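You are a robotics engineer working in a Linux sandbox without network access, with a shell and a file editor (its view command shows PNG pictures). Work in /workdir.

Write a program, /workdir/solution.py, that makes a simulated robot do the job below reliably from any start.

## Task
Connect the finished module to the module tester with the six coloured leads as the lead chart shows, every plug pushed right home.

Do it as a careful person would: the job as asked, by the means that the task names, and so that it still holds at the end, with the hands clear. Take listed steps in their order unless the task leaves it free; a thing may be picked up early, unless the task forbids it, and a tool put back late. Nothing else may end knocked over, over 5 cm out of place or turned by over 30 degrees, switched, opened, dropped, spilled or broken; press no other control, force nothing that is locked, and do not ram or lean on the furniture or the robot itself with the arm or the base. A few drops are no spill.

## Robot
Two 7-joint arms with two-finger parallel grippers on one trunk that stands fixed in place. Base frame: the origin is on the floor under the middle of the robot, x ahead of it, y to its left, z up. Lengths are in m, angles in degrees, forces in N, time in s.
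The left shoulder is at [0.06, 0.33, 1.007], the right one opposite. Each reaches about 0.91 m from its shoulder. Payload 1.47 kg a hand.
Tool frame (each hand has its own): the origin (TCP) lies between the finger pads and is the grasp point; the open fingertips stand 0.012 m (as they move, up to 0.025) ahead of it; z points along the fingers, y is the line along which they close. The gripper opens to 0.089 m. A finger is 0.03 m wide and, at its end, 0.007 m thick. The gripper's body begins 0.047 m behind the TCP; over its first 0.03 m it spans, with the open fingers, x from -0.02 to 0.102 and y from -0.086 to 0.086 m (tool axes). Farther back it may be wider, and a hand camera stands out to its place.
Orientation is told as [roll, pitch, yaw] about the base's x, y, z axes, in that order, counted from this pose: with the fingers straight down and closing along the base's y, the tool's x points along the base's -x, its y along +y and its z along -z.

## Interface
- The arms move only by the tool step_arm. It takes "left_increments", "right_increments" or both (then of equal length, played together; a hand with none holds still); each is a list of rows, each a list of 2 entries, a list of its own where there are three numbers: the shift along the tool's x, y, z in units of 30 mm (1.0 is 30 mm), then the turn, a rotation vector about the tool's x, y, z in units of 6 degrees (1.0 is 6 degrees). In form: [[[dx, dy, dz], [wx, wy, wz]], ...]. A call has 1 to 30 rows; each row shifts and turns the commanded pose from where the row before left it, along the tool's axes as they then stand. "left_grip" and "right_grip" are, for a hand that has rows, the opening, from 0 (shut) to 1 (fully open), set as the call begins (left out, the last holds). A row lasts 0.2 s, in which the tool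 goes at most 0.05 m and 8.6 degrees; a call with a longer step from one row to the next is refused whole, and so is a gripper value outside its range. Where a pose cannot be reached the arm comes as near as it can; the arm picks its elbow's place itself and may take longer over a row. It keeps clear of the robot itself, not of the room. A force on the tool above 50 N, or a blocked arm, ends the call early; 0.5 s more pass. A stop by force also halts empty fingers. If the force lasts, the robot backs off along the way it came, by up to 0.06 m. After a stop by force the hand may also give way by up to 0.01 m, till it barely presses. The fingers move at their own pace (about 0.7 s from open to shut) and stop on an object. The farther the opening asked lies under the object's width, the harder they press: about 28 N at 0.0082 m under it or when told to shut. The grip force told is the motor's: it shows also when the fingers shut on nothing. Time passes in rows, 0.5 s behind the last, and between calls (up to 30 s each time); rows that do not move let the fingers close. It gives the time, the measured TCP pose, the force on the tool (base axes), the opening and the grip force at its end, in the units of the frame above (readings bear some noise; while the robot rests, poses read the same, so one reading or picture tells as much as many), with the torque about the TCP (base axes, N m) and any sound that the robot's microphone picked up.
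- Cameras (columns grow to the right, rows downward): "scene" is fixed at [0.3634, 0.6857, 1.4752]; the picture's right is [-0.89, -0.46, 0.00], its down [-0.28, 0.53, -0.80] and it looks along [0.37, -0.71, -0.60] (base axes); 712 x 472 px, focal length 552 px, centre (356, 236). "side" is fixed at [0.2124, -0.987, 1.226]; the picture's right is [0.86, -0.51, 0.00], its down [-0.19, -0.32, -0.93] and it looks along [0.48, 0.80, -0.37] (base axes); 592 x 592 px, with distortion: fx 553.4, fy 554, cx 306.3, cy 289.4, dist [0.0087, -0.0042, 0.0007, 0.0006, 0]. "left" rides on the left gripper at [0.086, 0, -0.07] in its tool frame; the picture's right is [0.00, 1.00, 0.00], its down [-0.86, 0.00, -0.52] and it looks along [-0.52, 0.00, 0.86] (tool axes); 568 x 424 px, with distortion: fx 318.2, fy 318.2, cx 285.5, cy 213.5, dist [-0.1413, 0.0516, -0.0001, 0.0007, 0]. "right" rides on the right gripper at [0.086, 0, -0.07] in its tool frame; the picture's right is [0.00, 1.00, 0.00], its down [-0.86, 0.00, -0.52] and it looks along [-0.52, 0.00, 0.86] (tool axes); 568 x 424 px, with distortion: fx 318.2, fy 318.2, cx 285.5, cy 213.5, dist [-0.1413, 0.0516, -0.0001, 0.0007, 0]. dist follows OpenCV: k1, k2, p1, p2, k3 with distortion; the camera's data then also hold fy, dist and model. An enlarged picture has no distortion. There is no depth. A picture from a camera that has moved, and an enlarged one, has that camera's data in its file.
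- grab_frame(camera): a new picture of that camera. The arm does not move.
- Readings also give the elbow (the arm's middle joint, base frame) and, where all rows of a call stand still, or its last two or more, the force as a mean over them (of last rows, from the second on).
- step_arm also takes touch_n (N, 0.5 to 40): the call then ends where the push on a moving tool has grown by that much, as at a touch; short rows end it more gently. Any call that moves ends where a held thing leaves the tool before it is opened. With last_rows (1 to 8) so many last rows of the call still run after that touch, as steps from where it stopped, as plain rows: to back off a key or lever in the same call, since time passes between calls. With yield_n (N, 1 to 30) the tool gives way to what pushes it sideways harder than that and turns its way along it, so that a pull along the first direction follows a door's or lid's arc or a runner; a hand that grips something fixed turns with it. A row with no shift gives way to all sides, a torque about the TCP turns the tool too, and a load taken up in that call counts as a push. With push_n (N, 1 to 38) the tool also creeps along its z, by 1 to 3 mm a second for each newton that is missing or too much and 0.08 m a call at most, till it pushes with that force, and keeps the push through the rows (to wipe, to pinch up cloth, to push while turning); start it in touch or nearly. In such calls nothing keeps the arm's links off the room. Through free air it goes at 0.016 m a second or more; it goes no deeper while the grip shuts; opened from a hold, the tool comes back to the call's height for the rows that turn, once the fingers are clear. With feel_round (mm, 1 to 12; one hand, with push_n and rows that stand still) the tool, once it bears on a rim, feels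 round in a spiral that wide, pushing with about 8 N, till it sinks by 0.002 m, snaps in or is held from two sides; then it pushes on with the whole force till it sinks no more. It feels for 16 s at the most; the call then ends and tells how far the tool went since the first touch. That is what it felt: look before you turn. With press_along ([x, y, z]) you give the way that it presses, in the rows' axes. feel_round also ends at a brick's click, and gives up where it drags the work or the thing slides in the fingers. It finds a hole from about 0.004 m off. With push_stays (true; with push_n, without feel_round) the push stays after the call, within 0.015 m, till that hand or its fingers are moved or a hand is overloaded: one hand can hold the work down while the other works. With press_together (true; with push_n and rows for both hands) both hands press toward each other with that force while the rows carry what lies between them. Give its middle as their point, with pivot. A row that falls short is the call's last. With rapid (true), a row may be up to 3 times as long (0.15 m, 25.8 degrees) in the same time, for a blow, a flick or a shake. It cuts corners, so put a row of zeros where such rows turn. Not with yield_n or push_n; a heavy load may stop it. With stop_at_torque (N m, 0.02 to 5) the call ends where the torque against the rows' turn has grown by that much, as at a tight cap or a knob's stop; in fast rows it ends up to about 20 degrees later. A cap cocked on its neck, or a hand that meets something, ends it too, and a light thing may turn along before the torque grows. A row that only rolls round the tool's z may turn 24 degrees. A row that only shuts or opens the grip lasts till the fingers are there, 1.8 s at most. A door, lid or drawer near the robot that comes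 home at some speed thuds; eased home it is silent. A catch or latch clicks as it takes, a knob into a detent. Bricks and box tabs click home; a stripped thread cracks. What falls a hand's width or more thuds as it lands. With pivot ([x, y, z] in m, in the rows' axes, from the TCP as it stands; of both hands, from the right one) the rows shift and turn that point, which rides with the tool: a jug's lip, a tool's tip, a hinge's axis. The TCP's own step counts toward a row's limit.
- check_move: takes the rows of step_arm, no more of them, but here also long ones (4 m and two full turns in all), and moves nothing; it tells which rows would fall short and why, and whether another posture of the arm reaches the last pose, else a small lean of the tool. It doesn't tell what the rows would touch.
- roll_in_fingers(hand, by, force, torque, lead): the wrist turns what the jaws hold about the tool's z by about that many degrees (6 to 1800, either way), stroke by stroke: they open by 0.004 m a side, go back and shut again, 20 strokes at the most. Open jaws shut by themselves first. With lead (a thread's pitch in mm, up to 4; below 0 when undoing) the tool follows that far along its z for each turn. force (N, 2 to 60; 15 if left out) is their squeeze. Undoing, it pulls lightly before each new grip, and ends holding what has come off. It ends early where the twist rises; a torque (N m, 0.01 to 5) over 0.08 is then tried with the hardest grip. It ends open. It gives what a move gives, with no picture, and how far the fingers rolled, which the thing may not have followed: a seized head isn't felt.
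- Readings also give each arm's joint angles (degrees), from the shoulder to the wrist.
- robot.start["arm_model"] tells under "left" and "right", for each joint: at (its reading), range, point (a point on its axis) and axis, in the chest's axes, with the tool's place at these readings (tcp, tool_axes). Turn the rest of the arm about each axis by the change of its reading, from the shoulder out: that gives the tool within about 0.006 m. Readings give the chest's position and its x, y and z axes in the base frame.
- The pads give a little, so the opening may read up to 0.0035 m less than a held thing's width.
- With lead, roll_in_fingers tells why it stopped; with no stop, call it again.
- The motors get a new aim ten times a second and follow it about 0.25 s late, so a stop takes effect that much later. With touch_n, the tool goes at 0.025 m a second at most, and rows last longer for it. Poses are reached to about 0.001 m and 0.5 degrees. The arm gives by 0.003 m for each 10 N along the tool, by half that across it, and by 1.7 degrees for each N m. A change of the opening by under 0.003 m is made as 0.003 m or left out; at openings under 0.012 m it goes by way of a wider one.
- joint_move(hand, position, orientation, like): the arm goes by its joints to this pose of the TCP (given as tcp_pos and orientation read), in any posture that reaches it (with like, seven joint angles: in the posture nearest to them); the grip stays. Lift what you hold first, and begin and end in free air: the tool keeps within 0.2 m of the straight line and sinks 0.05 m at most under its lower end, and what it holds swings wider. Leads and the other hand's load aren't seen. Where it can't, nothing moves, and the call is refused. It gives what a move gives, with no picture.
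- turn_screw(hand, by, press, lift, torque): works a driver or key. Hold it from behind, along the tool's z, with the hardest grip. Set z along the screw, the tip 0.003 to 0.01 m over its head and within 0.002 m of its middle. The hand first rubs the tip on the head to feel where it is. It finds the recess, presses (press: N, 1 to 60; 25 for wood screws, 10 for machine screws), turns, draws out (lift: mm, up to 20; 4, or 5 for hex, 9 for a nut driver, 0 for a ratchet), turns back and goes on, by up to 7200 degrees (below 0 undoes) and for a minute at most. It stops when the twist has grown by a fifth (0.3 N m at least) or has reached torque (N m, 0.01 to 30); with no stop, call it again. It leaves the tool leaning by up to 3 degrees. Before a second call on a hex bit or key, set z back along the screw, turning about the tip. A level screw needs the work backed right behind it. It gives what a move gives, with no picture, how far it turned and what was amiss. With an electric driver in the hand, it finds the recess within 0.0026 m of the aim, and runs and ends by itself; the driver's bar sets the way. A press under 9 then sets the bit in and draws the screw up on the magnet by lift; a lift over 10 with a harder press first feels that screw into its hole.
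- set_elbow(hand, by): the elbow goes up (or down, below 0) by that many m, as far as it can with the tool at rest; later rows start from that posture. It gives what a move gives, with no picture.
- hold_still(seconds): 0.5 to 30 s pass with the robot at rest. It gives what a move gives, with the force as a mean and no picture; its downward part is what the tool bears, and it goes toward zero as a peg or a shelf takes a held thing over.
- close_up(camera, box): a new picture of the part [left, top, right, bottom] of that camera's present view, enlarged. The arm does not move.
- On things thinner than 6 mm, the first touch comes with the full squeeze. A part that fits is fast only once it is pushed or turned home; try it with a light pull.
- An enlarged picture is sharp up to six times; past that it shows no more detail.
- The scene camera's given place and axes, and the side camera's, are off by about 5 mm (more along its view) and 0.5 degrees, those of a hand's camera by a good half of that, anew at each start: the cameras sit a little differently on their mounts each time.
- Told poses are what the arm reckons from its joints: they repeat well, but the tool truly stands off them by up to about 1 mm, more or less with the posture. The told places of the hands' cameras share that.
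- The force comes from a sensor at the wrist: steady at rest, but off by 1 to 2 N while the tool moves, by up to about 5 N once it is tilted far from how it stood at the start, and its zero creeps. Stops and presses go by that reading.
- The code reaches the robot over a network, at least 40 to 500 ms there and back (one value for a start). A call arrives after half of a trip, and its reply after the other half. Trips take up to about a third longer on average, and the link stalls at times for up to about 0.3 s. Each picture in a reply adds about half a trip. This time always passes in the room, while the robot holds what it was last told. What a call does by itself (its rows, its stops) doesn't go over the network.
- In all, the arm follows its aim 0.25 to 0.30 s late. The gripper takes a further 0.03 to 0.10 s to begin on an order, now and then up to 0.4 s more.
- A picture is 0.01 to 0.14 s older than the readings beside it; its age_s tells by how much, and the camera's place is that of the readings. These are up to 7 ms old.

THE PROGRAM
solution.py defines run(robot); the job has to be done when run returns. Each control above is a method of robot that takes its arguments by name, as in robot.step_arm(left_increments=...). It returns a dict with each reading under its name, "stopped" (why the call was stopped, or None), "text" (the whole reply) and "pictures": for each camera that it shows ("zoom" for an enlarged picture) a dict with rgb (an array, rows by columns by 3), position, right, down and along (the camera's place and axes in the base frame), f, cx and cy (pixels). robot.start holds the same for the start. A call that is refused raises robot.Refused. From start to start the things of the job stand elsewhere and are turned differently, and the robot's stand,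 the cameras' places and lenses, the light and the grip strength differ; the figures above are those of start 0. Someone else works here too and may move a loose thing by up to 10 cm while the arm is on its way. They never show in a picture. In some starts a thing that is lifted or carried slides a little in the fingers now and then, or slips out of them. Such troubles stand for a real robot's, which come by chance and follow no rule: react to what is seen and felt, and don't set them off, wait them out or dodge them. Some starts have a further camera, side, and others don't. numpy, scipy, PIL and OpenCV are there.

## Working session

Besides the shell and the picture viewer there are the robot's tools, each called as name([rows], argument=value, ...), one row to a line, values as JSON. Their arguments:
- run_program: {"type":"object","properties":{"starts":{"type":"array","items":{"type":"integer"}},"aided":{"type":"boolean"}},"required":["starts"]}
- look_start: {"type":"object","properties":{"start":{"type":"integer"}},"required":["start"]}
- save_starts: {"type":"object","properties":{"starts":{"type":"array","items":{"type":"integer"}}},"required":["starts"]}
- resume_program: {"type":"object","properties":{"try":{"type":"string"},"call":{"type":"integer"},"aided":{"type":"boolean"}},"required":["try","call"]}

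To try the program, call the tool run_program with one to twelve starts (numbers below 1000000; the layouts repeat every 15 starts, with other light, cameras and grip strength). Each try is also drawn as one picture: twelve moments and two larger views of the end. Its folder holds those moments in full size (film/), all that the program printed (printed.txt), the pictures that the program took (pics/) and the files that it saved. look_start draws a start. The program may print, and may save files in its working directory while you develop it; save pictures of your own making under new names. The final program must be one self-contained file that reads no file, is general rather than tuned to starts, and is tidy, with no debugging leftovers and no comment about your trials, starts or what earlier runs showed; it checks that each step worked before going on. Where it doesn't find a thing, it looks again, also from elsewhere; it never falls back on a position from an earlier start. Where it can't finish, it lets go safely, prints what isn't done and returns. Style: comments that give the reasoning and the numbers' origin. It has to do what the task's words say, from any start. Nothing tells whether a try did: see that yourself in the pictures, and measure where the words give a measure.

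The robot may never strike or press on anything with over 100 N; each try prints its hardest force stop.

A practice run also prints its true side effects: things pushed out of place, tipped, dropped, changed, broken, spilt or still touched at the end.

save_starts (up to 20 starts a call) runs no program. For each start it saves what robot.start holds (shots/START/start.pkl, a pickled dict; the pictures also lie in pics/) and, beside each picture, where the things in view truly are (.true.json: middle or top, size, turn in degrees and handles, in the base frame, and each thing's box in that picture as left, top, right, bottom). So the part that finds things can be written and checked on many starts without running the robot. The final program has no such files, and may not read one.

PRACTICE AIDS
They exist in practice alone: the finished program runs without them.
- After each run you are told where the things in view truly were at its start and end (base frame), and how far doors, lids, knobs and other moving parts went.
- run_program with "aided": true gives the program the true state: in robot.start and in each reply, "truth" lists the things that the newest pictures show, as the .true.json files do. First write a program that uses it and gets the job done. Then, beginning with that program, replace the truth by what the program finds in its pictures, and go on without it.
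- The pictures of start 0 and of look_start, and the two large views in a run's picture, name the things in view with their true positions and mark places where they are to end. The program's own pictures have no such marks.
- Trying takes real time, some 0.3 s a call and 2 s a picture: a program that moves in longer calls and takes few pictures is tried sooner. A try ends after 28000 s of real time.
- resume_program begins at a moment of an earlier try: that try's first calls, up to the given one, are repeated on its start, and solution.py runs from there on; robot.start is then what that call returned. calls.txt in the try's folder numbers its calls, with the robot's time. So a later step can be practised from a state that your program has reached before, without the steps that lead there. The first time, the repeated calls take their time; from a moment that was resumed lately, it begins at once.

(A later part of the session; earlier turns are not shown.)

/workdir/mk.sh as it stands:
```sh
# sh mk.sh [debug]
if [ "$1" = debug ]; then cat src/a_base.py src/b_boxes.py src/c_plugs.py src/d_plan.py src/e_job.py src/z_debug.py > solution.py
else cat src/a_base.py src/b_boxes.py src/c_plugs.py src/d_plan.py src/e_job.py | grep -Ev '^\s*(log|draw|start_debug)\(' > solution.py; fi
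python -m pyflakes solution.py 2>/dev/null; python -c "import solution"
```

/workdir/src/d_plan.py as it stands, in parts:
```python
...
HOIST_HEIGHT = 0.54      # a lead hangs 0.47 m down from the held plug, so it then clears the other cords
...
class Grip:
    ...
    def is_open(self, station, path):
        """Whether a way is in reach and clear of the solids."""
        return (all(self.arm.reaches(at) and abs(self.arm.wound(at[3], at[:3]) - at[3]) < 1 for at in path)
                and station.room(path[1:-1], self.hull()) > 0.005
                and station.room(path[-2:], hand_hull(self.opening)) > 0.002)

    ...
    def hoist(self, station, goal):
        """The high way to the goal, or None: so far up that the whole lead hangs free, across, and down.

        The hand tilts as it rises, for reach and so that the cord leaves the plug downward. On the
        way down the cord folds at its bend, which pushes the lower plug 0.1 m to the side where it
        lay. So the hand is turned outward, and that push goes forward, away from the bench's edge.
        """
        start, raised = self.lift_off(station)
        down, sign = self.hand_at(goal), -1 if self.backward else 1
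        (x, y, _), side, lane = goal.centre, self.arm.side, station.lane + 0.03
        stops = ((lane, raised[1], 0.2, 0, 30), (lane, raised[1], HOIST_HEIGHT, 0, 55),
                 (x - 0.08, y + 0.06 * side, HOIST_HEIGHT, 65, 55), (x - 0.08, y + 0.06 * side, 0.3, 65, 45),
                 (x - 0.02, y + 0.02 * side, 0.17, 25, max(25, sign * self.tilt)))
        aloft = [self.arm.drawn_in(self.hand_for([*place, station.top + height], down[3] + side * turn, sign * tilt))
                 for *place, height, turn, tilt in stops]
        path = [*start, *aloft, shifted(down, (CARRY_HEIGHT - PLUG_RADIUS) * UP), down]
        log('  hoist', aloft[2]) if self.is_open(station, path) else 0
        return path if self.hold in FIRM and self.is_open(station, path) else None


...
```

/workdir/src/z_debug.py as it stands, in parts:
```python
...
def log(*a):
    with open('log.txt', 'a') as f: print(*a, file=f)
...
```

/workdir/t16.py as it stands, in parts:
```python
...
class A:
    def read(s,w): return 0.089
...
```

View /workdir/v/m.png

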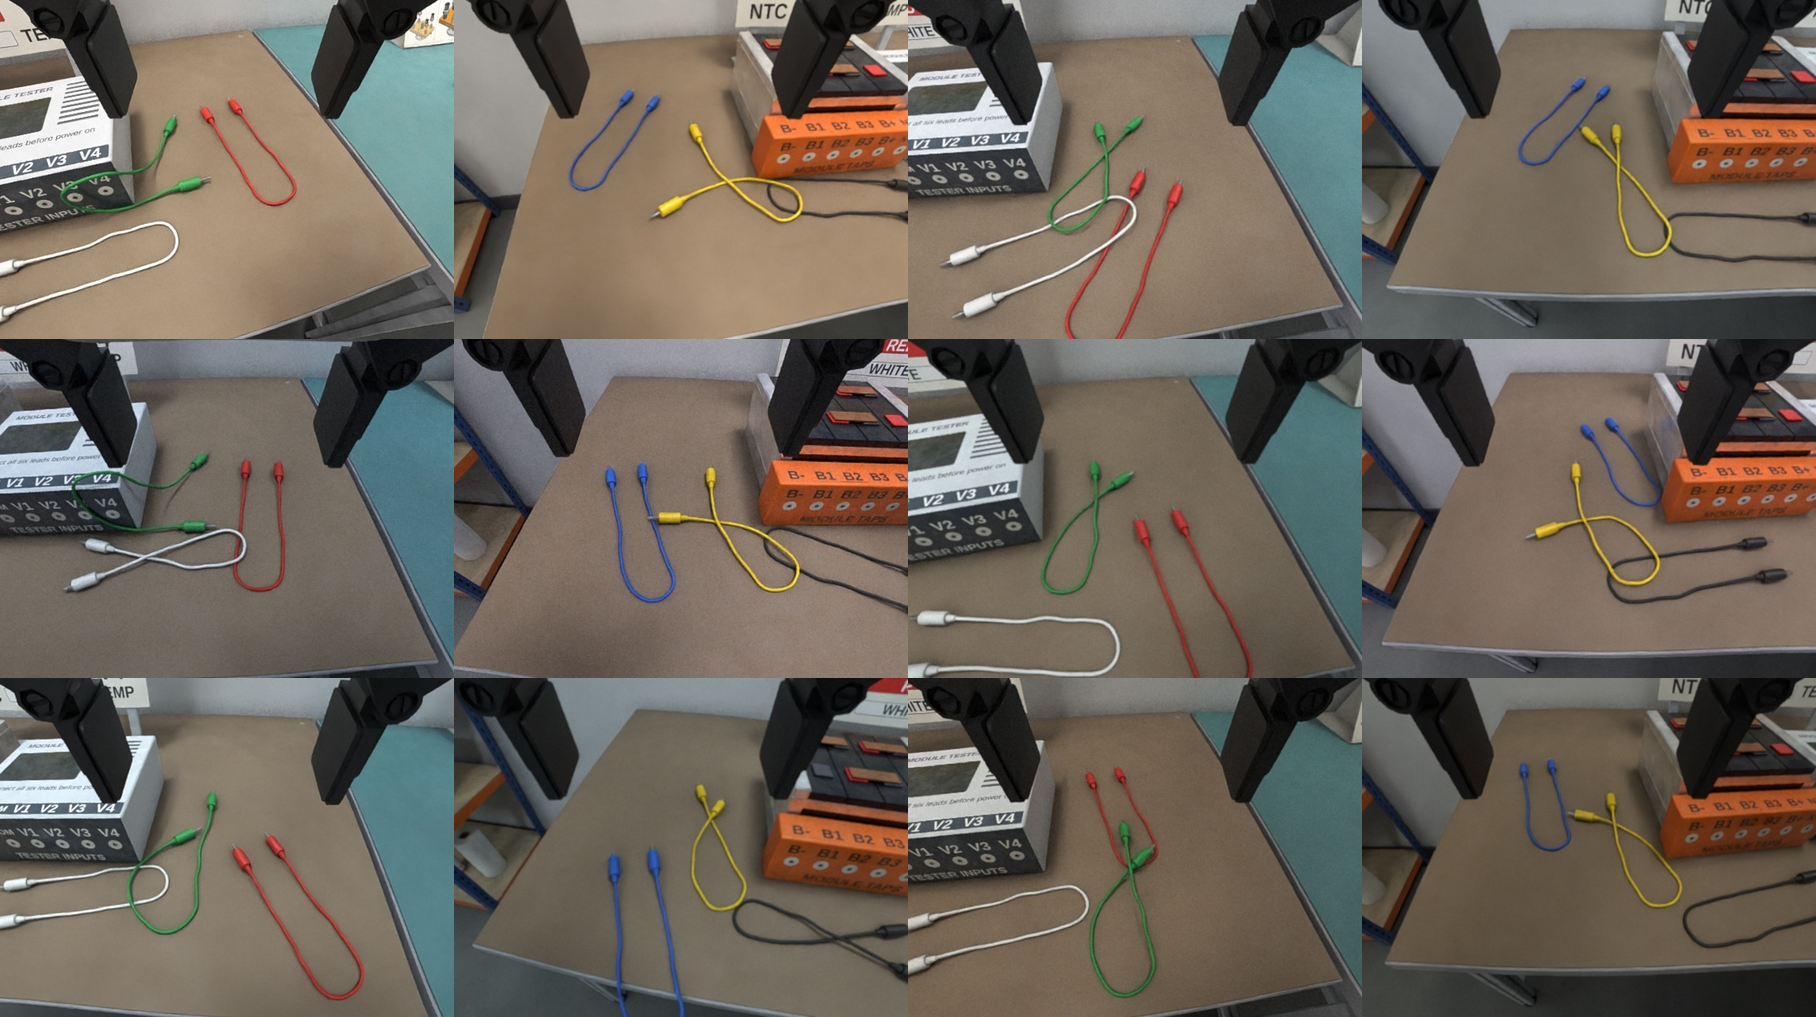

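```bash
cd /workdir && python - <<'E'
p='src/d_plan.py'
s=open(p).read()
s=s.replace("(x - 0.08, y + 0.06 * side, HOIST_HEIGHT, 65, 55), (x - 0.08, y + 0.06 * side, 0.3, 65, 45),","(x - 0.08, y + 0.06 * side, HOIST_HEIGHT, 50, 55), (x - 0.08, y + 0.06 * side, 0.3, 50, 45),")
s=s.replace("(x - 0.02, y + 0.02 * side, 0.17, 25, max(25, sign * self.tilt)))","(x - 0.02, y + 0.02 * side, 0.17, 20, max(25, sign * self.tilt)))")
s=s.replace("        log('  hoist', aloft[2]) if self.is_open(station, path) else 0\n","")
open(p,'w').write(s)
E
sh mk.sh debug; timeout 500 python t17.py 2>&1 | tail -40; cp -r src old/src025
```

```text
0 black {} | white {'green': 258} | yellow [0.05 0.37] lbodyB-10/0->[0.09 0.33] x=0.77 | green [ 0.04 -0.34] rbodyB-10/0->[ 0.09 -0.33] x=0.77
1 black {} | white {} | yellow [0.1  0.39] lbodyB-10/0->[0.07 0.33] x=0.77 | green [ 0.14 -0.35] rbodyB-20/0->[ 0.11 -0.33] x=0.81
2 black {} | white {'green': 724, 'red': 96} | yellow [0.11 0.36] lbodyB-10/0->[0.06 0.33] x=0.74 | green [ 0.11 -0.34] rbodyB-10/0->[ 0.12 -0.36] x=0.80
3 black {'yellow': 789} | white {} | yellow [0.08 0.35] lbodyB0/0->[0.09 0.34] x=0.75 | green [ 0.12 -0.34] rbodyB-10/0->[ 0.09 -0.33] x=0.75
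4 black {} | white {} | yellow [0.12 0.38] lbodyB-10/0->[0.13 0.33] x=0.80 | green [ 0.15 -0.37] rbodyB-20/0->[ 0.13 -0.35] x=0.80
5 black {} | white {'green': 912, 'red': 337} | yellow [0.06 0.36] lbodyB-10/0->[0.07 0.32] x=0.78 | green [ 0.01 -0.38] rbodyB-20/0->[ 0.11 -0.34] x=0.82
6 black {} | white {} | yellow [0.05 0.38] lbodyB-10/0->[0.08 0.33] x=0.78 | green [ 0.11 -0.35] rbodyB-20/0->[ 0.12 -0.33] x=0.82
7 black {'yellow': 354} | white {'green': 637} | yellow [-0.    0.37] lbodyB0/0->[0.08 0.39] x=0.77 | green [ 0.09 -0.35] rbodyB-10/0->[ 0.12 -0.33] x=0.81
8 black {'yellow': 338} | white {} | yellow [0.03 0.34] lbodyB0/0->[0.09 0.33] x=0.76 | green [ 0.25 -0.34] rbodyB-50/0->[ 0.13 -0.33] x=0.80
9 black {} | white {'green': 805} | yellow [0.19 0.38] lbodyB-40/0->[0.07 0.32] x=0.75 | green [-0.02 -0.34] rbodyB0/0->[ 0.07 -0.37] x=0.75
10 black {} | white {} | yellow [0.19 0.35] lbodyB-30/0->[0.08 0.32] x=0.77 | green [ 0.14 -0.36] rbodyB-20/0->[ 0.12 -0.32] x=0.81
11 black {} | white {} | yellow [0.16 0.35] lbodyB-20/0->[0.12 0.33] x=0.80 | green [ 0.   -0.34] rbodyB-10/0->[ 0.08 -0.34] x=0.76
12 black {} | white {} | yellow [-0.    0.37] lbodyB0/0->[0.08 0.33] x=0.76 | green [ 0.17 -0.37] rbodyB-30/0->[ 0.08 -0.33] x=0.76
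13 black {'yellow': 17} | white {} | yellow [-0.02  0.36] lbodyB-10/0->[0.08 0.33] x=0.78 | green [ 0.08 -0.34] rbodyB-20/0->[ 0.12 -0.33] x=0.82
14 black {'yellow': 484} | white {} | yellow [0.11 0.36] lbodyB-10/0->[0.07 0.32] x=0.74 | green [ 0.21 -0.38] rbodyB-30/0->[ 0.07 -0.34] x=0.74
```

run_program(starts=[15,16,18,22,24,25,26,27,28,29,34,38])

```text
start 15: the program ran to its end; ended at 2644 s after 1257 calls; force stops 0; side effects: none; picture: runs/025_start15/film.png
truly, at the start (base frame, m): black test lead middle [0.645, 0.029, 0.743]; black test plug middle [0.639, -0.101, 0.747], turned 160.0 degrees; black test plug middle [0.586, -0.082, 0.747], turned 160.0 degrees; blue test lead middle [0.79, 0.343, 0.743]; blue test plug middle [0.913, 0.308, 0.747], turned -119.0 degrees; blue test plug middle [0.887, 0.259, 0.747], turned -119.0 degrees; green test lead middle [0.614, -0.412, 0.745]; green test plug middle [0.74, -0.418, 0.747], turned -102.0 degrees; green test plug middle [0.73, -0.472, 0.747], turned -104.0 degrees; yellow test lead middle [0.608, 0.215, 0.743]; yellow test plug middle [0.734, 0.241, 0.747], turned -91.0 degrees; yellow test plug middle [0.733, 0.185, 0.747], turned -91.0 degrees; red test lead middle [0.721, -0.57, 0.743]; red test plug middle [0.84, -0.521, 0.747], turned -80.0 degrees; red test plug middle [0.849, -0.577, 0.747], turned -80.0 degrees; white test lead middle [0.566, -0.29, 0.744]
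truly, at the end (base frame, m): black test lead middle [0.587, -0.055, 0.767]; black test plug middle [0.675, 0.097, 0.785], turned -92.0 degrees; black test plug middle [0.676, -0.208, 0.785], turned -90.0 degrees; blue test lead middle [0.584, -0.091, 0.767]; blue test plug middle [0.673, 0.059, 0.785], turned -92.0 degrees; blue test plug middle [0.676, -0.246, 0.785], turned -90.0 degrees; green test lead middle [0.586, -0.134, 0.765]; green test plug middle [0.676, -0.284, 0.785], turned 90.0 degrees; green test plug middle [0.671, 0.022, 0.785], turned 88.0 degrees; yellow test lead middle [0.613, -0.174, 0.783]; yellow test plug middle [0.676, -0.322, 0.785], turned -90.0 degrees; yellow test plug middle [0.67, -0.016, 0.785], turned 87.0 degrees; red test lead middle [0.584, -0.211, 0.768]; red test plug middle [0.668, -0.054, 0.785], turned -92.0 degrees; red test plug middle [0.676, -0.36, 0.785], turned -90.0 degrees; white test lead middle [0.554, -0.146, 0.756]
0.047].
 1708 s  The left hand takes the blue plug for the module by its rear, to plug it in.
 1776 s  The right hand takes the blue plug for the tester by its rear, to plug it in.
 1847 s  The right hand takes the red plug for the module by its body, to lay it at [ 0.629 -0.138].
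 1860 s  Looking again: the red plug needs another grip.
 1860 s  Looking again: no plug of the red lead can be taken.
 1874 s  The right hand takes the red plug for the module by its body, to lay it at [ 0.629 -0.138].
 1888 s  Looking again: the red plug needs another grip.
 1888 s  Looking again: no plug of the red lead can be taken.
 1898 s  Lifting the red lead clear of the others.
 1899 s  Lifting the red lead clear of the others.
 1906 s  The right hand takes the red plug for the module by its body, to lay it at [ 0.629 -0.138].
 1919 s  Looking again: the red plug needs another grip.
 1919 s  Looking again: no plug of the red lead can be taken.
 1933 s  The right hand takes the red plug for the module by its body, to lay it at [ 0.629 -0.138].
 2006 s  The right hand takes the red plug for the tester by its rear, to plug it in.
 2075 s  The left hand takes the red plug for the module by its rear, to plug it in.
 2154 s  Looking again: the yellow plug is not in the module.
 2195 s  The left hand takes the yellow plug for the module by its rear, to plug it in.
 2202 s  Looking again: the yellow plug is not where it was seen.
 2209 s  The left hand takes the yellow plug for the module by its rear, to plug it in.
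 2237 s  Looking again: the yellow plug did not get there.
 2270 s  The left hand takes the yellow plug for the module by its rear, to lay it at [ 0.629 -0.117].
 2298 s  Looking again: the yellow plug did not get there.
 2325 s  The right hand takes the yellow plug for the module by its body, to lay it at [ 0.629 -0.131].
 2354 s  Looking again: the yellow plug did not get there.
 2387 s  The left hand takes the yellow plug for the module by its body, to lay it at [ 0.596 -0.019].
 2408 s  Looking again: the yellow plug did not get there.
 2441 s  The left hand takes the yellow plug for the module by its rear, to lay it at [ 0.632 -0.012].
 2488 s  The right hand takes the yellow plug for the module by its body, to lay it at [ 0.597 -0.012].
 2510 s  Looking again: the yellow plug was not gripped cleanly.
 2510 s  The right hand takes the yellow plug for the module by its rear, to plug it in.
 2644 s  All twelve plugs were seen right home; the widest gap is 0.4 mm.

start 16: the program ran to its end; ended at 1387 s after 639 calls; force stops 0; side effects: none; picture: runs/025_start16/film.png
truly, at the start (base frame, m): black test lead middle [0.544, 0.189, 0.743]; black test plug middle [0.628, 0.092, 0.747], turned -151.0 degrees; black test plug middle [0.579, 0.066, 0.747], turned -151.0 degrees; blue test lead middle [0.639, 0.469, 0.743]; blue test plug middle [0.768, 0.469, 0.747], turned -103.0 degrees; blue test plug middle [0.755, 0.415, 0.747], turned -103.0 degrees; green test lead middle [0.712, -0.387, 0.743]; green test plug middle [0.827, -0.331, 0.747], turned -77.0 degrees; green test plug middle [0.84, -0.385, 0.747], turned -78.0 degrees; yellow test lead middle [0.683, 0.317, 0.743]; yellow test plug middle [0.805, 0.357, 0.747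], turned -85.0 degrees; yellow test plug middle [0.81, 0.301, 0.747], turned -85.0 degrees; red test lead middle [0.635, -0.47, 0.743]; red test plug middle [0.752, -0.42, 0.747], turned -81.0 degrees; red test plug middle [0.763, -0.468, 0.747], turned -77.0 degrees; white test lead middle [0.575, -0.212, 0.743]
truly, at the end (base frame, m): black test lead middle [0.593, 0.046, 0.764]; black test plug middle [0.695, 0.2, 0.785], turned -87.0 degrees; black test plug middle [0.671, -0.111, 0.785], turned -93.0 degrees; blue test lead middle [0.591, 0.011, 0.769]; blue test plug middle [0.696, 0.162, 0.785], turned -87.0 degrees; blue test plug middle [0.669, -0.149, 0.785], turned -93.0 degrees; green test lead middle [0.592, -0.028, 0.767]; green test plug middle [0.698, 0.124, 0.785], turned -87.0 degrees; green test plug middle [0.667, -0.187, 0.785], turned -93.0 degrees; yellow test lead middle [0.592, -0.063, 0.766]; yellow test plug middle [0.699, 0.086, 0.785], turned -87.0 degrees; yellow test plug middle [0.665, -0.225, 0.785], turned -93.0 degrees; red test lead middle [0.592, -0.101, 0.77]; red test plug middle [0.701, 0.048, 0.785], turned -87.0 degrees; red test plug middle [0.663, -0.263, 0.785], turned -93.0 degrees; white test lead middle [0.569, -0.015, 0.757]
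   88 s  The left hand takes the white plug for the module by its rear, to plug it in.
  155 s  The right hand takes the white plug for the tester by its rear, to plug it in.
  226 s  The right hand takes the black plug for the tester by its rear, to plug it in.
  296 s  The left hand takes the black plug for the module by its rear, to plug it in.
  369 s  The right hand takes the green plug for the module by its body, to lay it at [0.626 0.06 ].
  457 s  The right hand takes the green plug for the tester by its pin, to lay it at [ 0.606 -0.248].
  512 s  The right hand takes the green plug for the tester by its rear, to plug it in.
  574 s  The left hand takes the green plug for the module by its rear, to plug it in.
  640 s  The left hand takes the yellow plug for the tester by its body, to lay it at [0.663 0.046].
  700 s  The left hand takes the yellow plug for the module by its rear, to plug it in.
  796 s  The right hand takes the yellow plug for the tester by its rear, to plug it in.
  872 s  The left hand takes the blue plug for the tester by its body, to lay it at [ 0.635 -0.017].
  941 s  The left hand takes the blue plug for the module by its rear, to plug it in.
 1022 s  The right hand takes the blue plug for the tester by its rear, to plug it in.
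 1094 s  The right hand takes the red plug for the module by its body, to lay it at [ 0.625 -0.017].
 1167 s  The left hand takes the red plug for the module by its rear, to plug it in.
 1233 s  The right hand takes the red plug for the tester by its body, to lay it at [ 0.591 -0.255].
 1284 s  The right hand takes the red plug for the tester by its rear, to plug it in.
 1387 s  All twelve plugs were seen right home; the widest gap is 0.4 mm.

start 18: the program ran to its end; ended at 1803 s after 837 calls; force stops 0; side effects: none; picture: runs/025_start18/film.png
truly, at the start (base frame, m): black test lead middle [0.58, 0.213, 0.745]; black test plug middle [0.62, 0.089, 0.747], turned -175.0 degrees; black test plug middle [0.563, 0.087, 0.747], turned -171.0 degrees; blue test lead middle [0.757, 0.344, 0.743]; blue test plug middle [0.865, 0.33, 0.747], turned -86.0 degrees; blue test plug middle [0.869, 0.274, 0.747], turned -87.0 degrees; green test lead middle [0.669, -0.322, 0.743]; green test plug middle [0.783, -0.378, 0.747], turned -108.0 degrees; yellow test lead middle [0.629, 0.28, 0.743]; yellow test plug middle [0.747, 0.319, 0.747], turned -86.0 degrees; yellow test plug middle [0.76, 0.264, 0.747], turned -86.0 degrees; red test lead middle [0.581, -0.501, 0.743]; red test plug middle [0.693, -0.437, 0.747], turned -73.0 degrees; red test plug middle [0.709, -0.49, 0.747], turned -73.0 degrees; white test lead middle [0.573, -0.157, 0.743]; white test plug middle [0.55, -0.03, 0.747], turned -2.0 degrees
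truly, at the end (base frame, m): black test lead middle [0.558, 0.039, 0.765]; black test plug middle [0.647, 0.195, 0.785], turned -90.0 degrees; black test plug middle [0.65, -0.113, 0.785], turned -90.0 degrees; blue test lead middle [0.561, 0.008, 0.768]; blue test plug middle [0.646, 0.157, 0.785], turned -90.0 degrees; blue test plug middle [0.65, -0.151, 0.785], turned -90.0 degrees; green test lead middle [0.557, -0.035, 0.768]; green test plug middle [0.646, 0.119, 0.785], turned -90.0 degrees; green test plug middle [0.65, -0.189, 0.785], turned -90.0 degrees; yellow test lead middle [0.556, -0.074, 0.771]; yellow test plug middle [0.646, 0.081, 0.785], turned -90.0 degrees; yellow test plug middle [0.65, -0.227, 0.785], turned -90.0 degrees; red test lead middle [0.557, -0.112, 0.769]; red test plug middle [0.645, 0.043, 0.785], turned -90.0 degrees; red test plug middle [0.65, -0.265, 0.785], turned -90.0 degrees; white test lead middle [0.528, -0.037, 0.753]
   93 s  Lifting the yellow lead clear of the others.
   93 s  The left hand takes the yellow plug for the module by its body, to lay it at [0.791 0.31 ].
  217 s  The left hand takes the white plug for the module by its rear, to plug it in.
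  280 s  The right hand takes the white plug for the tester by its rear, to plug it in.
  344 s  The right hand takes the black plug for the tester by its rear, to plug it in.
  410 s  The left hand takes the black plug for the module by its rear, to plug it in.
  497 s  The right hand takes the green plug for the module by its body, to lay it at [0.587 0.056].
  569 s  The left hand takes the green plug for the module by its rear, to plug it in.
  632 s  The right hand takes the green plug for the tester by its rear, to plug it in.
  697 s  The left hand takes the blue plug for the tester by its body, to lay it at [0.607 0.049].
  766 s  The left hand takes the blue plug for the module by its rear, to plug it in.
  844 s  The right hand takes the blue plug for the tester by its rear, to plug it in.
  920 s  The left hand takes the yellow plug for the module by its rear, to plug it in.
  989 s  The yellow plug stands 4.2 mm out of the module: pushing it again.
 1170 s  Looking again: a plug of the yellow lead was not found.
 1241 s  Looking again: a plug of the yellow lead was not found.
 1249 s  Lifting the yellow lead clear of the others.
 1249 s  The left hand takes the yellow plug for the module by its rear, to lay it at [0.771 0.295].
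 1364 s  The left hand takes the yellow plug for the tester by its body, to lay it at [ 0.606 -0.035].
 1429 s  The left hand takes the yellow plug for the module by its rear, to plug it in.
 1496 s  The right hand takes the yellow plug for the tester by its rear, to plug it in.
 1565 s  The right hand takes the red plug for the module by its body, to lay it at [ 0.586 -0.035].
 1631 s  The right hand takes the red plug for the tester by its rear, to plug it in.
 1703 s  The left hand takes the red plug for the module by its rear, to plug it in.
 1802 s  All twelve plugs were seen right home; the widest gap is 0.1 mm.

start 22: the program ran to its end; ended at 1839 s after 733 calls; force stops 0; side effects: none; picture: runs/025_start22/film.png
truly, at the start (base frame, m): black test lead middle [0.597, 0.219, 0.744]; black test plug middle [0.634, 0.101, 0.747], turned -176.0 degrees; black test plug middle [0.579, 0.087, 0.747], turned -179.0 degrees; blue test lead middle [0.786, 0.271, 0.743]; blue test plug middle [0.89, 0.342, 0.747], turned -63.0 degrees; blue test plug middle [0.915, 0.291, 0.747], turned -63.0 degrees; green test lead middle [0.654, -0.342, 0.743]; green test plug middle [0.781, -0.323, 0.747], turned -94.0 degrees; green test plug middle [0.777, -0.378, 0.747], turned -92.0 degrees; yellow test lead middle [0.56, 0.345, 0.743]; yellow test plug middle [0.689, 0.338, 0.747], turned -106.0 degrees; yellow test plug middle [0.672, 0.287, 0.748], turned -101.0 degrees; red test lead middle [0.583, -0.475, 0.743]; red test plug middle [0.701, -0.425, 0.747], turned -80.0 degrees; red test plug middle [0.711, -0.481, 0.747], turned -80.0 degrees; white test lead middle [0.583, -0.291, 0.744]
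truly, at the end (base frame, m): black test lead middle [0.579, 0.033, 0.765]; black test plug middle [0.66, 0.195, 0.785], turned -85.0 degrees; black test plug middle [0.676, -0.114, 0.785], turned -86.0 degrees; blue test lead middle [0.581, -0.001, 0.769]; blue test plug middle [0.663, 0.157, 0.785], turned -85.0 degrees; blue test plug middle [0.68, -0.152, 0.785], turned -86.0 degrees; green test lead middle [0.584, -0.04, 0.771]; green test plug middle [0.683, -0.19, 0.785], turned 95.0 degrees; green test plug middle [0.665, 0.119, 0.785], turned 95.0 degrees; yellow test lead middle [0.587, -0.079, 0.772]; yellow test plug middle [0.686, -0.228, 0.785], turned 95.0 degrees; yellow test plug middle [0.668, 0.081, 0.785], turned 94.0 degrees; red test lead middle [0.59, -0.118, 0.769]; red test plug middle [0.671, 0.044, 0.785], turned -86.0 degrees; red test plug middle [0.689, -0.266, 0.785], turned -85.0 degrees; white test lead middle [0.553, -0.041, 0.757]
  109 s  Lifting the yellow lead clear of the others.
  109 s  The left hand takes the yellow plug for the module by its body, to lay it at [0.787 0.356].
  202 s  Lifting the green lead clear of the others.
  202 s  The right hand takes the green plug for the module by its body, to lay it at [ 0.827 -0.365].
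  342 s  The left hand takes the white plug for the module by its rear, to plug it in.
  351 s  Looking again: the white plug needs another grip.
  368 s  The right hand takes the white plug for the module by its body, to lay it at [ 0.616 -0.084].
  425 s  The left hand takes the white plug for the module by its rear, to plug it in.
  497 s  The right hand takes the white plug for the tester by its rear, to plug it in.
  579 s  The right hand takes the black plug for the tester by its rear, to plug it in.
  658 s  The left hand takes the black plug for the module by its rear, to plug it in.
  737 s  The right hand takes the green plug for the module by its body, to lay it at [0.61  0.049].
  817 s  The left hand takes the green plug for the module by its rear, to plug it in.
  887 s  The right hand takes the green plug for the tester by its rear, to plug it in.
  963 s  The left hand takes the blue plug for the tester by its body, to lay it at [0.632 0.042].
 1047 s  The left hand takes the blue plug for the module by its body, to lay it at [0.622 0.287].
 1110 s  The left hand takes the blue plug for the module by its rear, to plug it in.
 1190 s  The right hand takes the blue plug for the tester by its rear, to plug it in.
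 1268 s  The left hand takes the yellow plug for the tester by its body, to lay it at [0.632 0.042].
 1340 s  The left hand takes the yellow plug for the module by its rear, to plug it in.
 1432 s  The left hand takes the yellow plug for the tester by its cone, to lay it at [ 0.611 -0.224].
 1499 s  The right hand takes the yellow plug for the tester by its rear, to plug it in.
 1572 s  The right hand takes the red plug for the module by its body, to lay it at [ 0.635 -0.042].
 1646 s  The right hand takes the red plug for the tester by its rear, to plug it in.
 1722 s  The left hand takes the red plug for the module by its rear, to plug it in.
 1839 s  All twelve plugs were seen right home; the widest gap is 0.2 mm.

start 24: the program ran to its end; ended at 3712 s after 1737 calls; force stops 2, the hardest at 63 N; side effects: eol yellow a on the floor; eol yellow b on the floor; picture: runs/025_start24/film.png
truly, at the start (base frame, m): black test lead middle [0.56, 0.122, 0.743]; black test plug middle [0.612, 0.004, 0.747], turned -169.0 degrees; black test plug middle [0.557, -0.007, 0.747], turned -169.0 degrees; blue test lead middle [0.753, 0.401, 0.743]; blue test plug middle [0.869, 0.456, 0.747], turned -77.0 degrees; blue test plug middle [0.881, 0.402, 0.747], turned -77.0 degrees; green test lead middle [0.536, -0.354, 0.743]; green test plug middle [0.66, -0.319, 0.747], turned -86.0 degrees; green test plug middle [0.663, -0.376, 0.747], turned -87.0 degrees; yellow test lead middle [0.779, 0.265, 0.743]; yellow test plug middle [0.874, 0.346, 0.747], turned -56.0 degrees; yellow test plug middle [0.906, 0.301, 0.747], turned -56.0 degrees; red test lead middle [0.769, -0.406, 0.743]; red test plug middle [0.886, -0.353, 0.747], turned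 -78.0 degrees; red test plug middle [0.897, -0.408, 0.747], turned -78.0 degrees; white test lead middle [0.633, -0.254, 0.743]
truly, at the end (base frame, m): black test lead middle [0.522, 0.036, 0.768]; black test plug middle [0.638, 0.184, 0.785], turned -82.0 degrees; black test plug middle [0.576, -0.109, 0.785], turned -93.0 degrees; blue test lead middle [0.52, 0.008, 0.766]; blue test plug middle [0.643, 0.147, 0.785], turned -83.0 degrees; blue test plug middle [0.573, -0.147, 0.785], turned -94.0 degrees; green test lead middle [0.521, -0.019, 0.76]; green test plug middle [0.648, 0.109, 0.785], turned -84.0 degrees; green test plug middle [0.571, -0.185, 0.785], turned -93.0 degrees; yellow test lead middle [0.404, 0.175, 0.01]; yellow test plug middle [0.45, 0.374, 0.008], turned -169.0 degrees; yellow test plug middle [0.342, 0.017, 0.01], turned -64.0 degrees; red test lead middle [0.527, -0.102, 0.77]; red test plug middle [0.657, 0.033, 0.785], turned -83.0 degrees; red test plug middle [0.566, -0.261, 0.785], turned -94.0 degrees; white test lead middle [0.511, -0.01, 0.754]
 to plug it in.
 2290 s  The left hand takes the red plug for the module by its rear, to plug it in.
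 2396 s  Looking again: the yellow plug is not in the tester.
 2410 s  The right hand takes the yellow plug for the tester by its rear, to plug it in.
 2425 s  Looking again: the yellow plug was not gripped cleanly.
 2425 s  The right hand takes the yellow plug for the tester by its rear, to plug it in.
 2452 s  Looking again: the yellow plug did not get there.
 2466 s  The module has slid by 3 mm.
 2476 s  The tester has slid by 56 mm.
 2487 s  The right hand takes the yellow plug for the tester by its cone, to lay it at [ 0.573 -0.231].
 2509 s  Looking again: the yellow plug was not gripped cleanly.
 2519 s  The right hand takes the yellow plug for the tester by its cone, to lay it at [ 0.573 -0.231].
 2543 s  Looking again: the yellow plug did not get there.
 2565 s  The tester has slid by 47 mm.
 2631 s  Looking again: a plug of the yellow lead was not found.
 2642 s  Looking again: no plug of the yellow lead can be taken.
 2648 s  Lifting the yellow lead clear of the others.
 2660 s  Lifting the yellow lead clear of the others.
 2660 s  The left hand takes the yellow plug for the module by its rear, to lay it at [0.696 0.286].
 2760 s  The tester has slid by 3 mm.
 2773 s  The left hand takes the yellow plug for the tester by its body, to lay it at [ 0.505 -0.035].
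 2962 s  Looking again: a plug of the yellow lead was not found.
 3028 s  Looking again: a plug of the yellow lead was not found.
 3053 s  Looking again: the yellow plug is not in the module.
 3082 s  Looking again: the yellow plug is not in the tester.
 3094 s  Looking again: the green plug is not in the tester.
 3168 s  Looking again: a plug of the green lead was not found.
 3239 s  Looking again: a plug of the green lead was not found.
 3245 s  Lifting the green lead clear of the others.
 3245 s  The left hand takes the green plug for the module by its rear, to lay it at [0.692 0.286].
 3356 s  The left hand takes the green plug for the tester by its body, to lay it at [0.604 0.07 ].
 3423 s  The left hand takes the green plug for the module by its rear, to plug it in.
 3515 s  The right hand takes the green plug for the tester by its rear, to plug it in.
 3645 s  Looking again: a plug of the yellow lead was not found.
 3671 s  Looking again: the yellow plug is not in the module.
 3699 s  Looking again: the yellow plug is not in the tester.
 3712 s  Not done: yellow in B3, yellow in V3.

start 25: the program ran to its end; ended at 1485 s after 696 calls; force stops 0; side effects: none; picture: runs/025_start25/film.png
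truly, at the start (base frame, m): black test lead middle [0.557, 0.082, 0.743]; black test plug middle [0.594, -0.041, 0.747], turned -176.0 degrees; black test plug middle [0.538, -0.045, 0.747], turned -176.0 degrees; blue test lead middle [0.663, 0.364, 0.744]; blue test plug middle [0.786, 0.404, 0.747], turned -83.0 degrees; blue test plug middle [0.789, 0.349, 0.748], turned -86.0 degrees; green test lead middle [0.715, -0.38, 0.743]; green test plug middle [0.844, -0.385, 0.747], turned -105.0 degrees; green test plug middle [0.829, -0.44, 0.747], turned -105.0 degrees; yellow test lead middle [0.751, 0.301, 0.743]; yellow test plug middle [0.876, 0.271, 0.747], turned -116.0 degrees; yellow test plug middle [0.851, 0.22, 0.747], turned -117.0 degrees; red test lead middle [0.638, -0.466, 0.743]; red test plug middle [0.764, -0.49, 0.747], turned -113.0 degrees; red test plug middle [0.741, -0.542, 0.747], turned -113.0 degrees; white test lead middle [0.563, -0.287, 0.743]
truly, at the end (base frame, m): black test lead middle [0.572, -0.003, 0.765]; black test plug middle [0.672, 0.142, 0.785], turned -87.0 degrees; black test plug middle [0.663, -0.152, 0.785], turned -92.0 degrees; blue test lead middle [0.572, -0.04, 0.768]; blue test plug middle [0.673, 0.104, 0.785], turned -88.0 degrees; blue test plug middle [0.662, -0.19, 0.785], turned -92.0 degrees; green test lead middle [0.571, -0.08, 0.766]; green test plug middle [0.674, 0.066, 0.785], turned -88.0 degrees; green test plug middle [0.661, -0.228, 0.785], turned -92.0 degrees; yellow test lead middle [0.572, -0.114, 0.767]; yellow test plug middle [0.676, 0.028, 0.785], turned -88.0 degrees; red test lead middle [0.572, -0.155, 0.769]; red test plug middle [0.677, -0.009, 0.785], turned -88.0 degrees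; red test plug middle [0.659, -0.304, 0.785], turned -92.0 degrees; white test lead middle [0.552, -0.073, 0.756]; white test plug middle [0.678, -0.048, 0.785], turned -88.0 degrees
   97 s  The left hand takes the black plug for the module by its body, to lay it at [0.616 0.103].
  143 s  The left hand takes the black plug for the module by its rear, to plug it in.
  208 s  The right hand takes the black plug for the tester by its body, to lay it at [0.617 0.04 ].
  268 s  The left hand takes the white plug for the module by its rear, to plug it in.
  338 s  The right hand takes the white plug for the tester by its rear, to plug it in.
  409 s  The right hand takes the black plug for the tester by its rear, to plug it in.
  482 s  The right hand takes the green plug for the module by its body, to lay it at [0.604 0.012].
  555 s  The right hand takes the green plug for the tester by its rear, to plug it in.
  619 s  The left hand takes the green plug for the module by its rear, to plug it in.
  702 s  The left hand takes the yellow plug for the tester by its body, to lay it at [ 0.639 -0.002].
  767 s  The left hand takes the yellow plug for the module by its rear, to plug it in.
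  845 s  The right hand takes the yellow plug for the tester by its cone, to lay it at [ 0.585 -0.275].
  858 s  Looking again: the yellow plug needs another grip.
  868 s  The right hand takes the yellow plug for the tester by its cone, to lay it at [ 0.585 -0.275].
  921 s  The right hand takes the yellow plug for the tester by its rear, to plug it in.
  988 s  The left hand takes the blue plug for the tester by its body, to lay it at [ 0.63  -0.009].
 1056 s  The left hand takes the blue plug for the module by its rear, to plug it in.
 1128 s  The right hand takes the blue plug for the tester by its rear, to plug it in.
 1200 s  The right hand takes the red plug for the module by its body, to lay it at [ 0.625 -0.072].
 1272 s  The right hand takes the red plug for the tester by its rear, to plug it in.
 1337 s  The right hand takes the red plug for the module by its rear, to plug it in.
 1360 s  Looking again: the red plug did not get there.
 1384 s  The right hand takes the red plug for the module by its rear, to plug it in.
 1485 s  All twelve plugs were seen right home; the widest gap is 1.1 mm.

start 26: the program ran to its end; ended at 1817 s after 710 calls; force stops 0; side effects: none; picture: runs/025_start26/film.png
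truly, at the start (base frame, m): black test lead middle [0.611, 0.186, 0.743]; black test plug middle [0.651, 0.064, 0.747], turned -174.0 degrees; black test plug middle [0.595, 0.059, 0.747], turned -174.0 degrees; blue test lead middle [0.736, 0.381, 0.745]; blue test plug middle [0.847, 0.448, 0.747], turned -69.0 degrees; blue test plug middle [0.861, 0.398, 0.747], turned -70.0 degrees; green test lead middle [0.564, -0.415, 0.743]; green test plug middle [0.648, -0.318, 0.747], turned -53.0 degrees; green test plug middle [0.682, -0.363, 0.747], turned -53.0 degrees; yellow test lead middle [0.711, 0.339, 0.743]; yellow test plug middle [0.838, 0.322, 0.747], turned -109.0 degrees; yellow test plug middle [0.82, 0.269, 0.747], turned -110.0 degrees; red test lead middle [0.761, -0.357, 0.743]; red test plug middle [0.881, -0.385, 0.747], turned -116.0 degrees; red test plug middle [0.856, -0.435, 0.747], turned -116.0 degrees; white test lead middle [0.552, -0.197, 0.743]
truly, at the end (base frame, m): black test lead middle [0.571, 0.052, 0.765]; black test plug middle [0.675, 0.205, 0.785], turned -88.0 degrees; black test plug middle [0.65, -0.102, 0.785], turned -91.0 degrees; blue test lead middle [0.571, 0.018, 0.77]; blue test plug middle [0.675, 0.167, 0.785], turned -88.0 degrees; blue test plug middle [0.65, -0.14, 0.785], turned -90.0 degrees; green test lead middle [0.572, -0.02, 0.768]; green test plug middle [0.676, 0.129, 0.785], turned -88.0 degrees; green test plug middle [0.65, -0.178, 0.785], turned -91.0 degrees; yellow test lead middle [0.571, -0.058, 0.768]; yellow test plug middle [0.677, 0.091, 0.785], turned -88.0 degrees; yellow test plug middle [0.65, -0.216, 0.785], turned -90.0 degrees; red test lead middle [0.571, -0.1, 0.772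]; red test plug middle [0.678, 0.053, 0.785], turned -89.0 degrees; red test plug middle [0.65, -0.254, 0.785], turned -90.0 degrees; white test lead middle [0.546, -0.007, 0.757]
  110 s  The left hand takes the white plug for the module by its rear, to plug it in.
  188 s  The right hand takes the white plug for the tester by its rear, to plug it in.
  288 s  The right hand takes the black plug for the tester by its rear, to plug it in.
  369 s  The left hand takes the black plug for the module by its rear, to plug it in.
  455 s  The right hand takes the green plug for the module by its body, to lay it at [0.604 0.067].
  528 s  The left hand takes the green plug for the module by its rear, to plug it in.
  612 s  The right hand takes the green plug for the tester by its rear, to plug it in.
  690 s  The left hand takes the yellow plug for the tester by its body, to lay it at [0.639 0.06 ].
  765 s  The left hand takes the yellow plug for the module by its rear, to plug it in.
  972 s  The left hand takes the yellow plug for the tester by its cone, to lay it at [ 0.576 -0.213].
  983 s  Looking again: the yellow plug needs another grip.
  996 s  The left hand takes the yellow plug for the tester by its cone, to lay it at [ 0.576 -0.213].
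 1057 s  The right hand takes the yellow plug for the tester by its rear, to plug it in.
 1138 s  The left hand takes the blue plug for the tester by its body, to lay it at [ 0.612 -0.01 ].
 1221 s  The left hand takes the blue plug for the module by its rear, to plug it in.
 1314 s  The right hand takes the blue plug for the tester by its rear, to plug it in.
 1398 s  The right hand takes the red plug for the module by its body, to lay it at [ 0.612 -0.017].
 1536 s  The right hand takes the red plug for the tester by its body, to lay it at [ 0.576 -0.276].
 1597 s  The right hand takes the red plug for the tester by its rear, to plug it in.
 1694 s  The left hand takes the red plug for the module by its rear, to plug it in.
 1817 s  All twelve plugs were seen right home; the widest gap is 0.2 mm.

start 27: the program ran to its end; ended at 1967 s after 772 calls; force stops 0; side effects: none; picture: runs/025_start27/film.png
truly, at the start (base frame, m): black test lead middle [0.623, 0.154, 0.743]; black test plug middle [0.599, 0.028, 0.747], turned 157.0 degrees; black test plug middle [0.547, 0.05, 0.747], turned 157.0 degrees; blue test lead middle [0.559, 0.431, 0.743]; blue test plug middle [0.683, 0.462, 0.747], turned -89.0 degrees; blue test plug middle [0.684, 0.406, 0.747], turned -89.0 degrees; green test lead middle [0.728, -0.406, 0.743]; green test plug middle [0.844, -0.354, 0.747], turned -75.0 degrees; green test plug middle [0.859, -0.408, 0.747], turned -75.0 degrees; yellow test lead middle [0.551, 0.311, 0.743]; yellow test plug middle [0.678, 0.332, 0.747], turned -93.0 degrees; yellow test plug middle [0.675, 0.277, 0.747], turned -93.0 degrees; red test lead middle [0.608, -0.494, 0.743]; red test plug middle [0.728, -0.447,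 0.747], turned -81.0 degrees; red test plug middle [0.736, -0.502, 0.747], turned -81.0 degrees; white test lead middle [0.537, -0.225, 0.743]
truly, at the end (base frame, m): black test lead middle [0.582, 0.04, 0.773]; black test plug middle [0.677, 0.19, 0.785], turned 91.0 degrees; black test plug middle [0.658, -0.117, 0.785], turned 91.0 degrees; blue test lead middle [0.578, 0.001, 0.769]; blue test plug middle [0.678, 0.152, 0.785], turned -89.0 degrees; blue test plug middle [0.659, -0.155, 0.785], turned -89.0 degrees; green test lead middle [0.578, -0.037, 0.768]; green test plug middle [0.66, -0.193, 0.785], turned -88.0 degrees; green test plug middle [0.678, 0.114, 0.785], turned 91.0 degrees; yellow test lead middle [0.579, -0.073, 0.768]; yellow test plug middle [0.679, 0.076, 0.785], turned -89.0 degrees; yellow test plug middle [0.661, -0.231, 0.785], turned -89.0 degrees; red test lead middle [0.579, -0.115, 0.772]; red test plug middle [0.679, 0.039, 0.785], turned -89.0 degrees; red test plug middle [0.663, -0.269, 0.785], turned -88.0 degrees; white test lead middle [0.549, -0.029, 0.756]
  109 s  The left hand takes the black plug for the module by its body, to lay it at [0.619 0.15 ].
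  172 s  The left hand takes the white plug for the module by its rear, to plug it in.
  262 s  The right hand takes the white plug for the tester by its rear, to plug it in.
  343 s  The right hand takes the black plug for the tester by its rear, to plug it in.
  425 s  The left hand takes the black plug for the module by its rear, to plug it in.
  507 s  The right hand takes the green plug for the module by its body, to lay it at [0.62  0.052].
  765 s  Looking again: a plug of the green lead was not found.
  853 s  Looking again: a plug of the green lead was not found.
  858 s  Lifting the green lead clear of the others.
  858 s  The left hand takes the green plug for the module by its body, to lay it at [0.822 0.306].
  970 s  The left hand takes the green plug for the tester by its body, to lay it at [0.64  0.052].
 1041 s  The left hand takes the green plug for the module by its rear, to plug it in.
 1144 s  The right hand takes the green plug for the tester by its rear, to plug it in.
 1233 s  The left hand takes the yellow plug for the tester by its body, to lay it at [0.631 0.031].
 1296 s  The left hand takes the yellow plug for the module by its rear, to plug it in.
 1382 s  The right hand takes the yellow plug for the tester by its rear, to plug it in.
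 1462 s  The left hand takes the blue plug for the tester by its body, to lay it at [0.631 0.031].
 1533 s  The left hand takes the blue plug for the module by its rear, to plug it in.
 1615 s  The right hand takes the blue plug for the tester by its rear, to plug it in.
 1696 s  The right hand takes the red plug for the module by its body, to lay it at [ 0.582 -0.039].
 1770 s  The right hand takes the red plug for the tester by its rear, to plug it in.
 1849 s  The left hand takes the red plug for the module by its rear, to plug it in.
 1966 s  All twelve plugs were seen right home; the widest gap is -0.2 mm.

start 28: the program ran to its end; ended at 1759 s after 840 calls; force stops 0; side effects: none; picture: runs/025_start28/film.png
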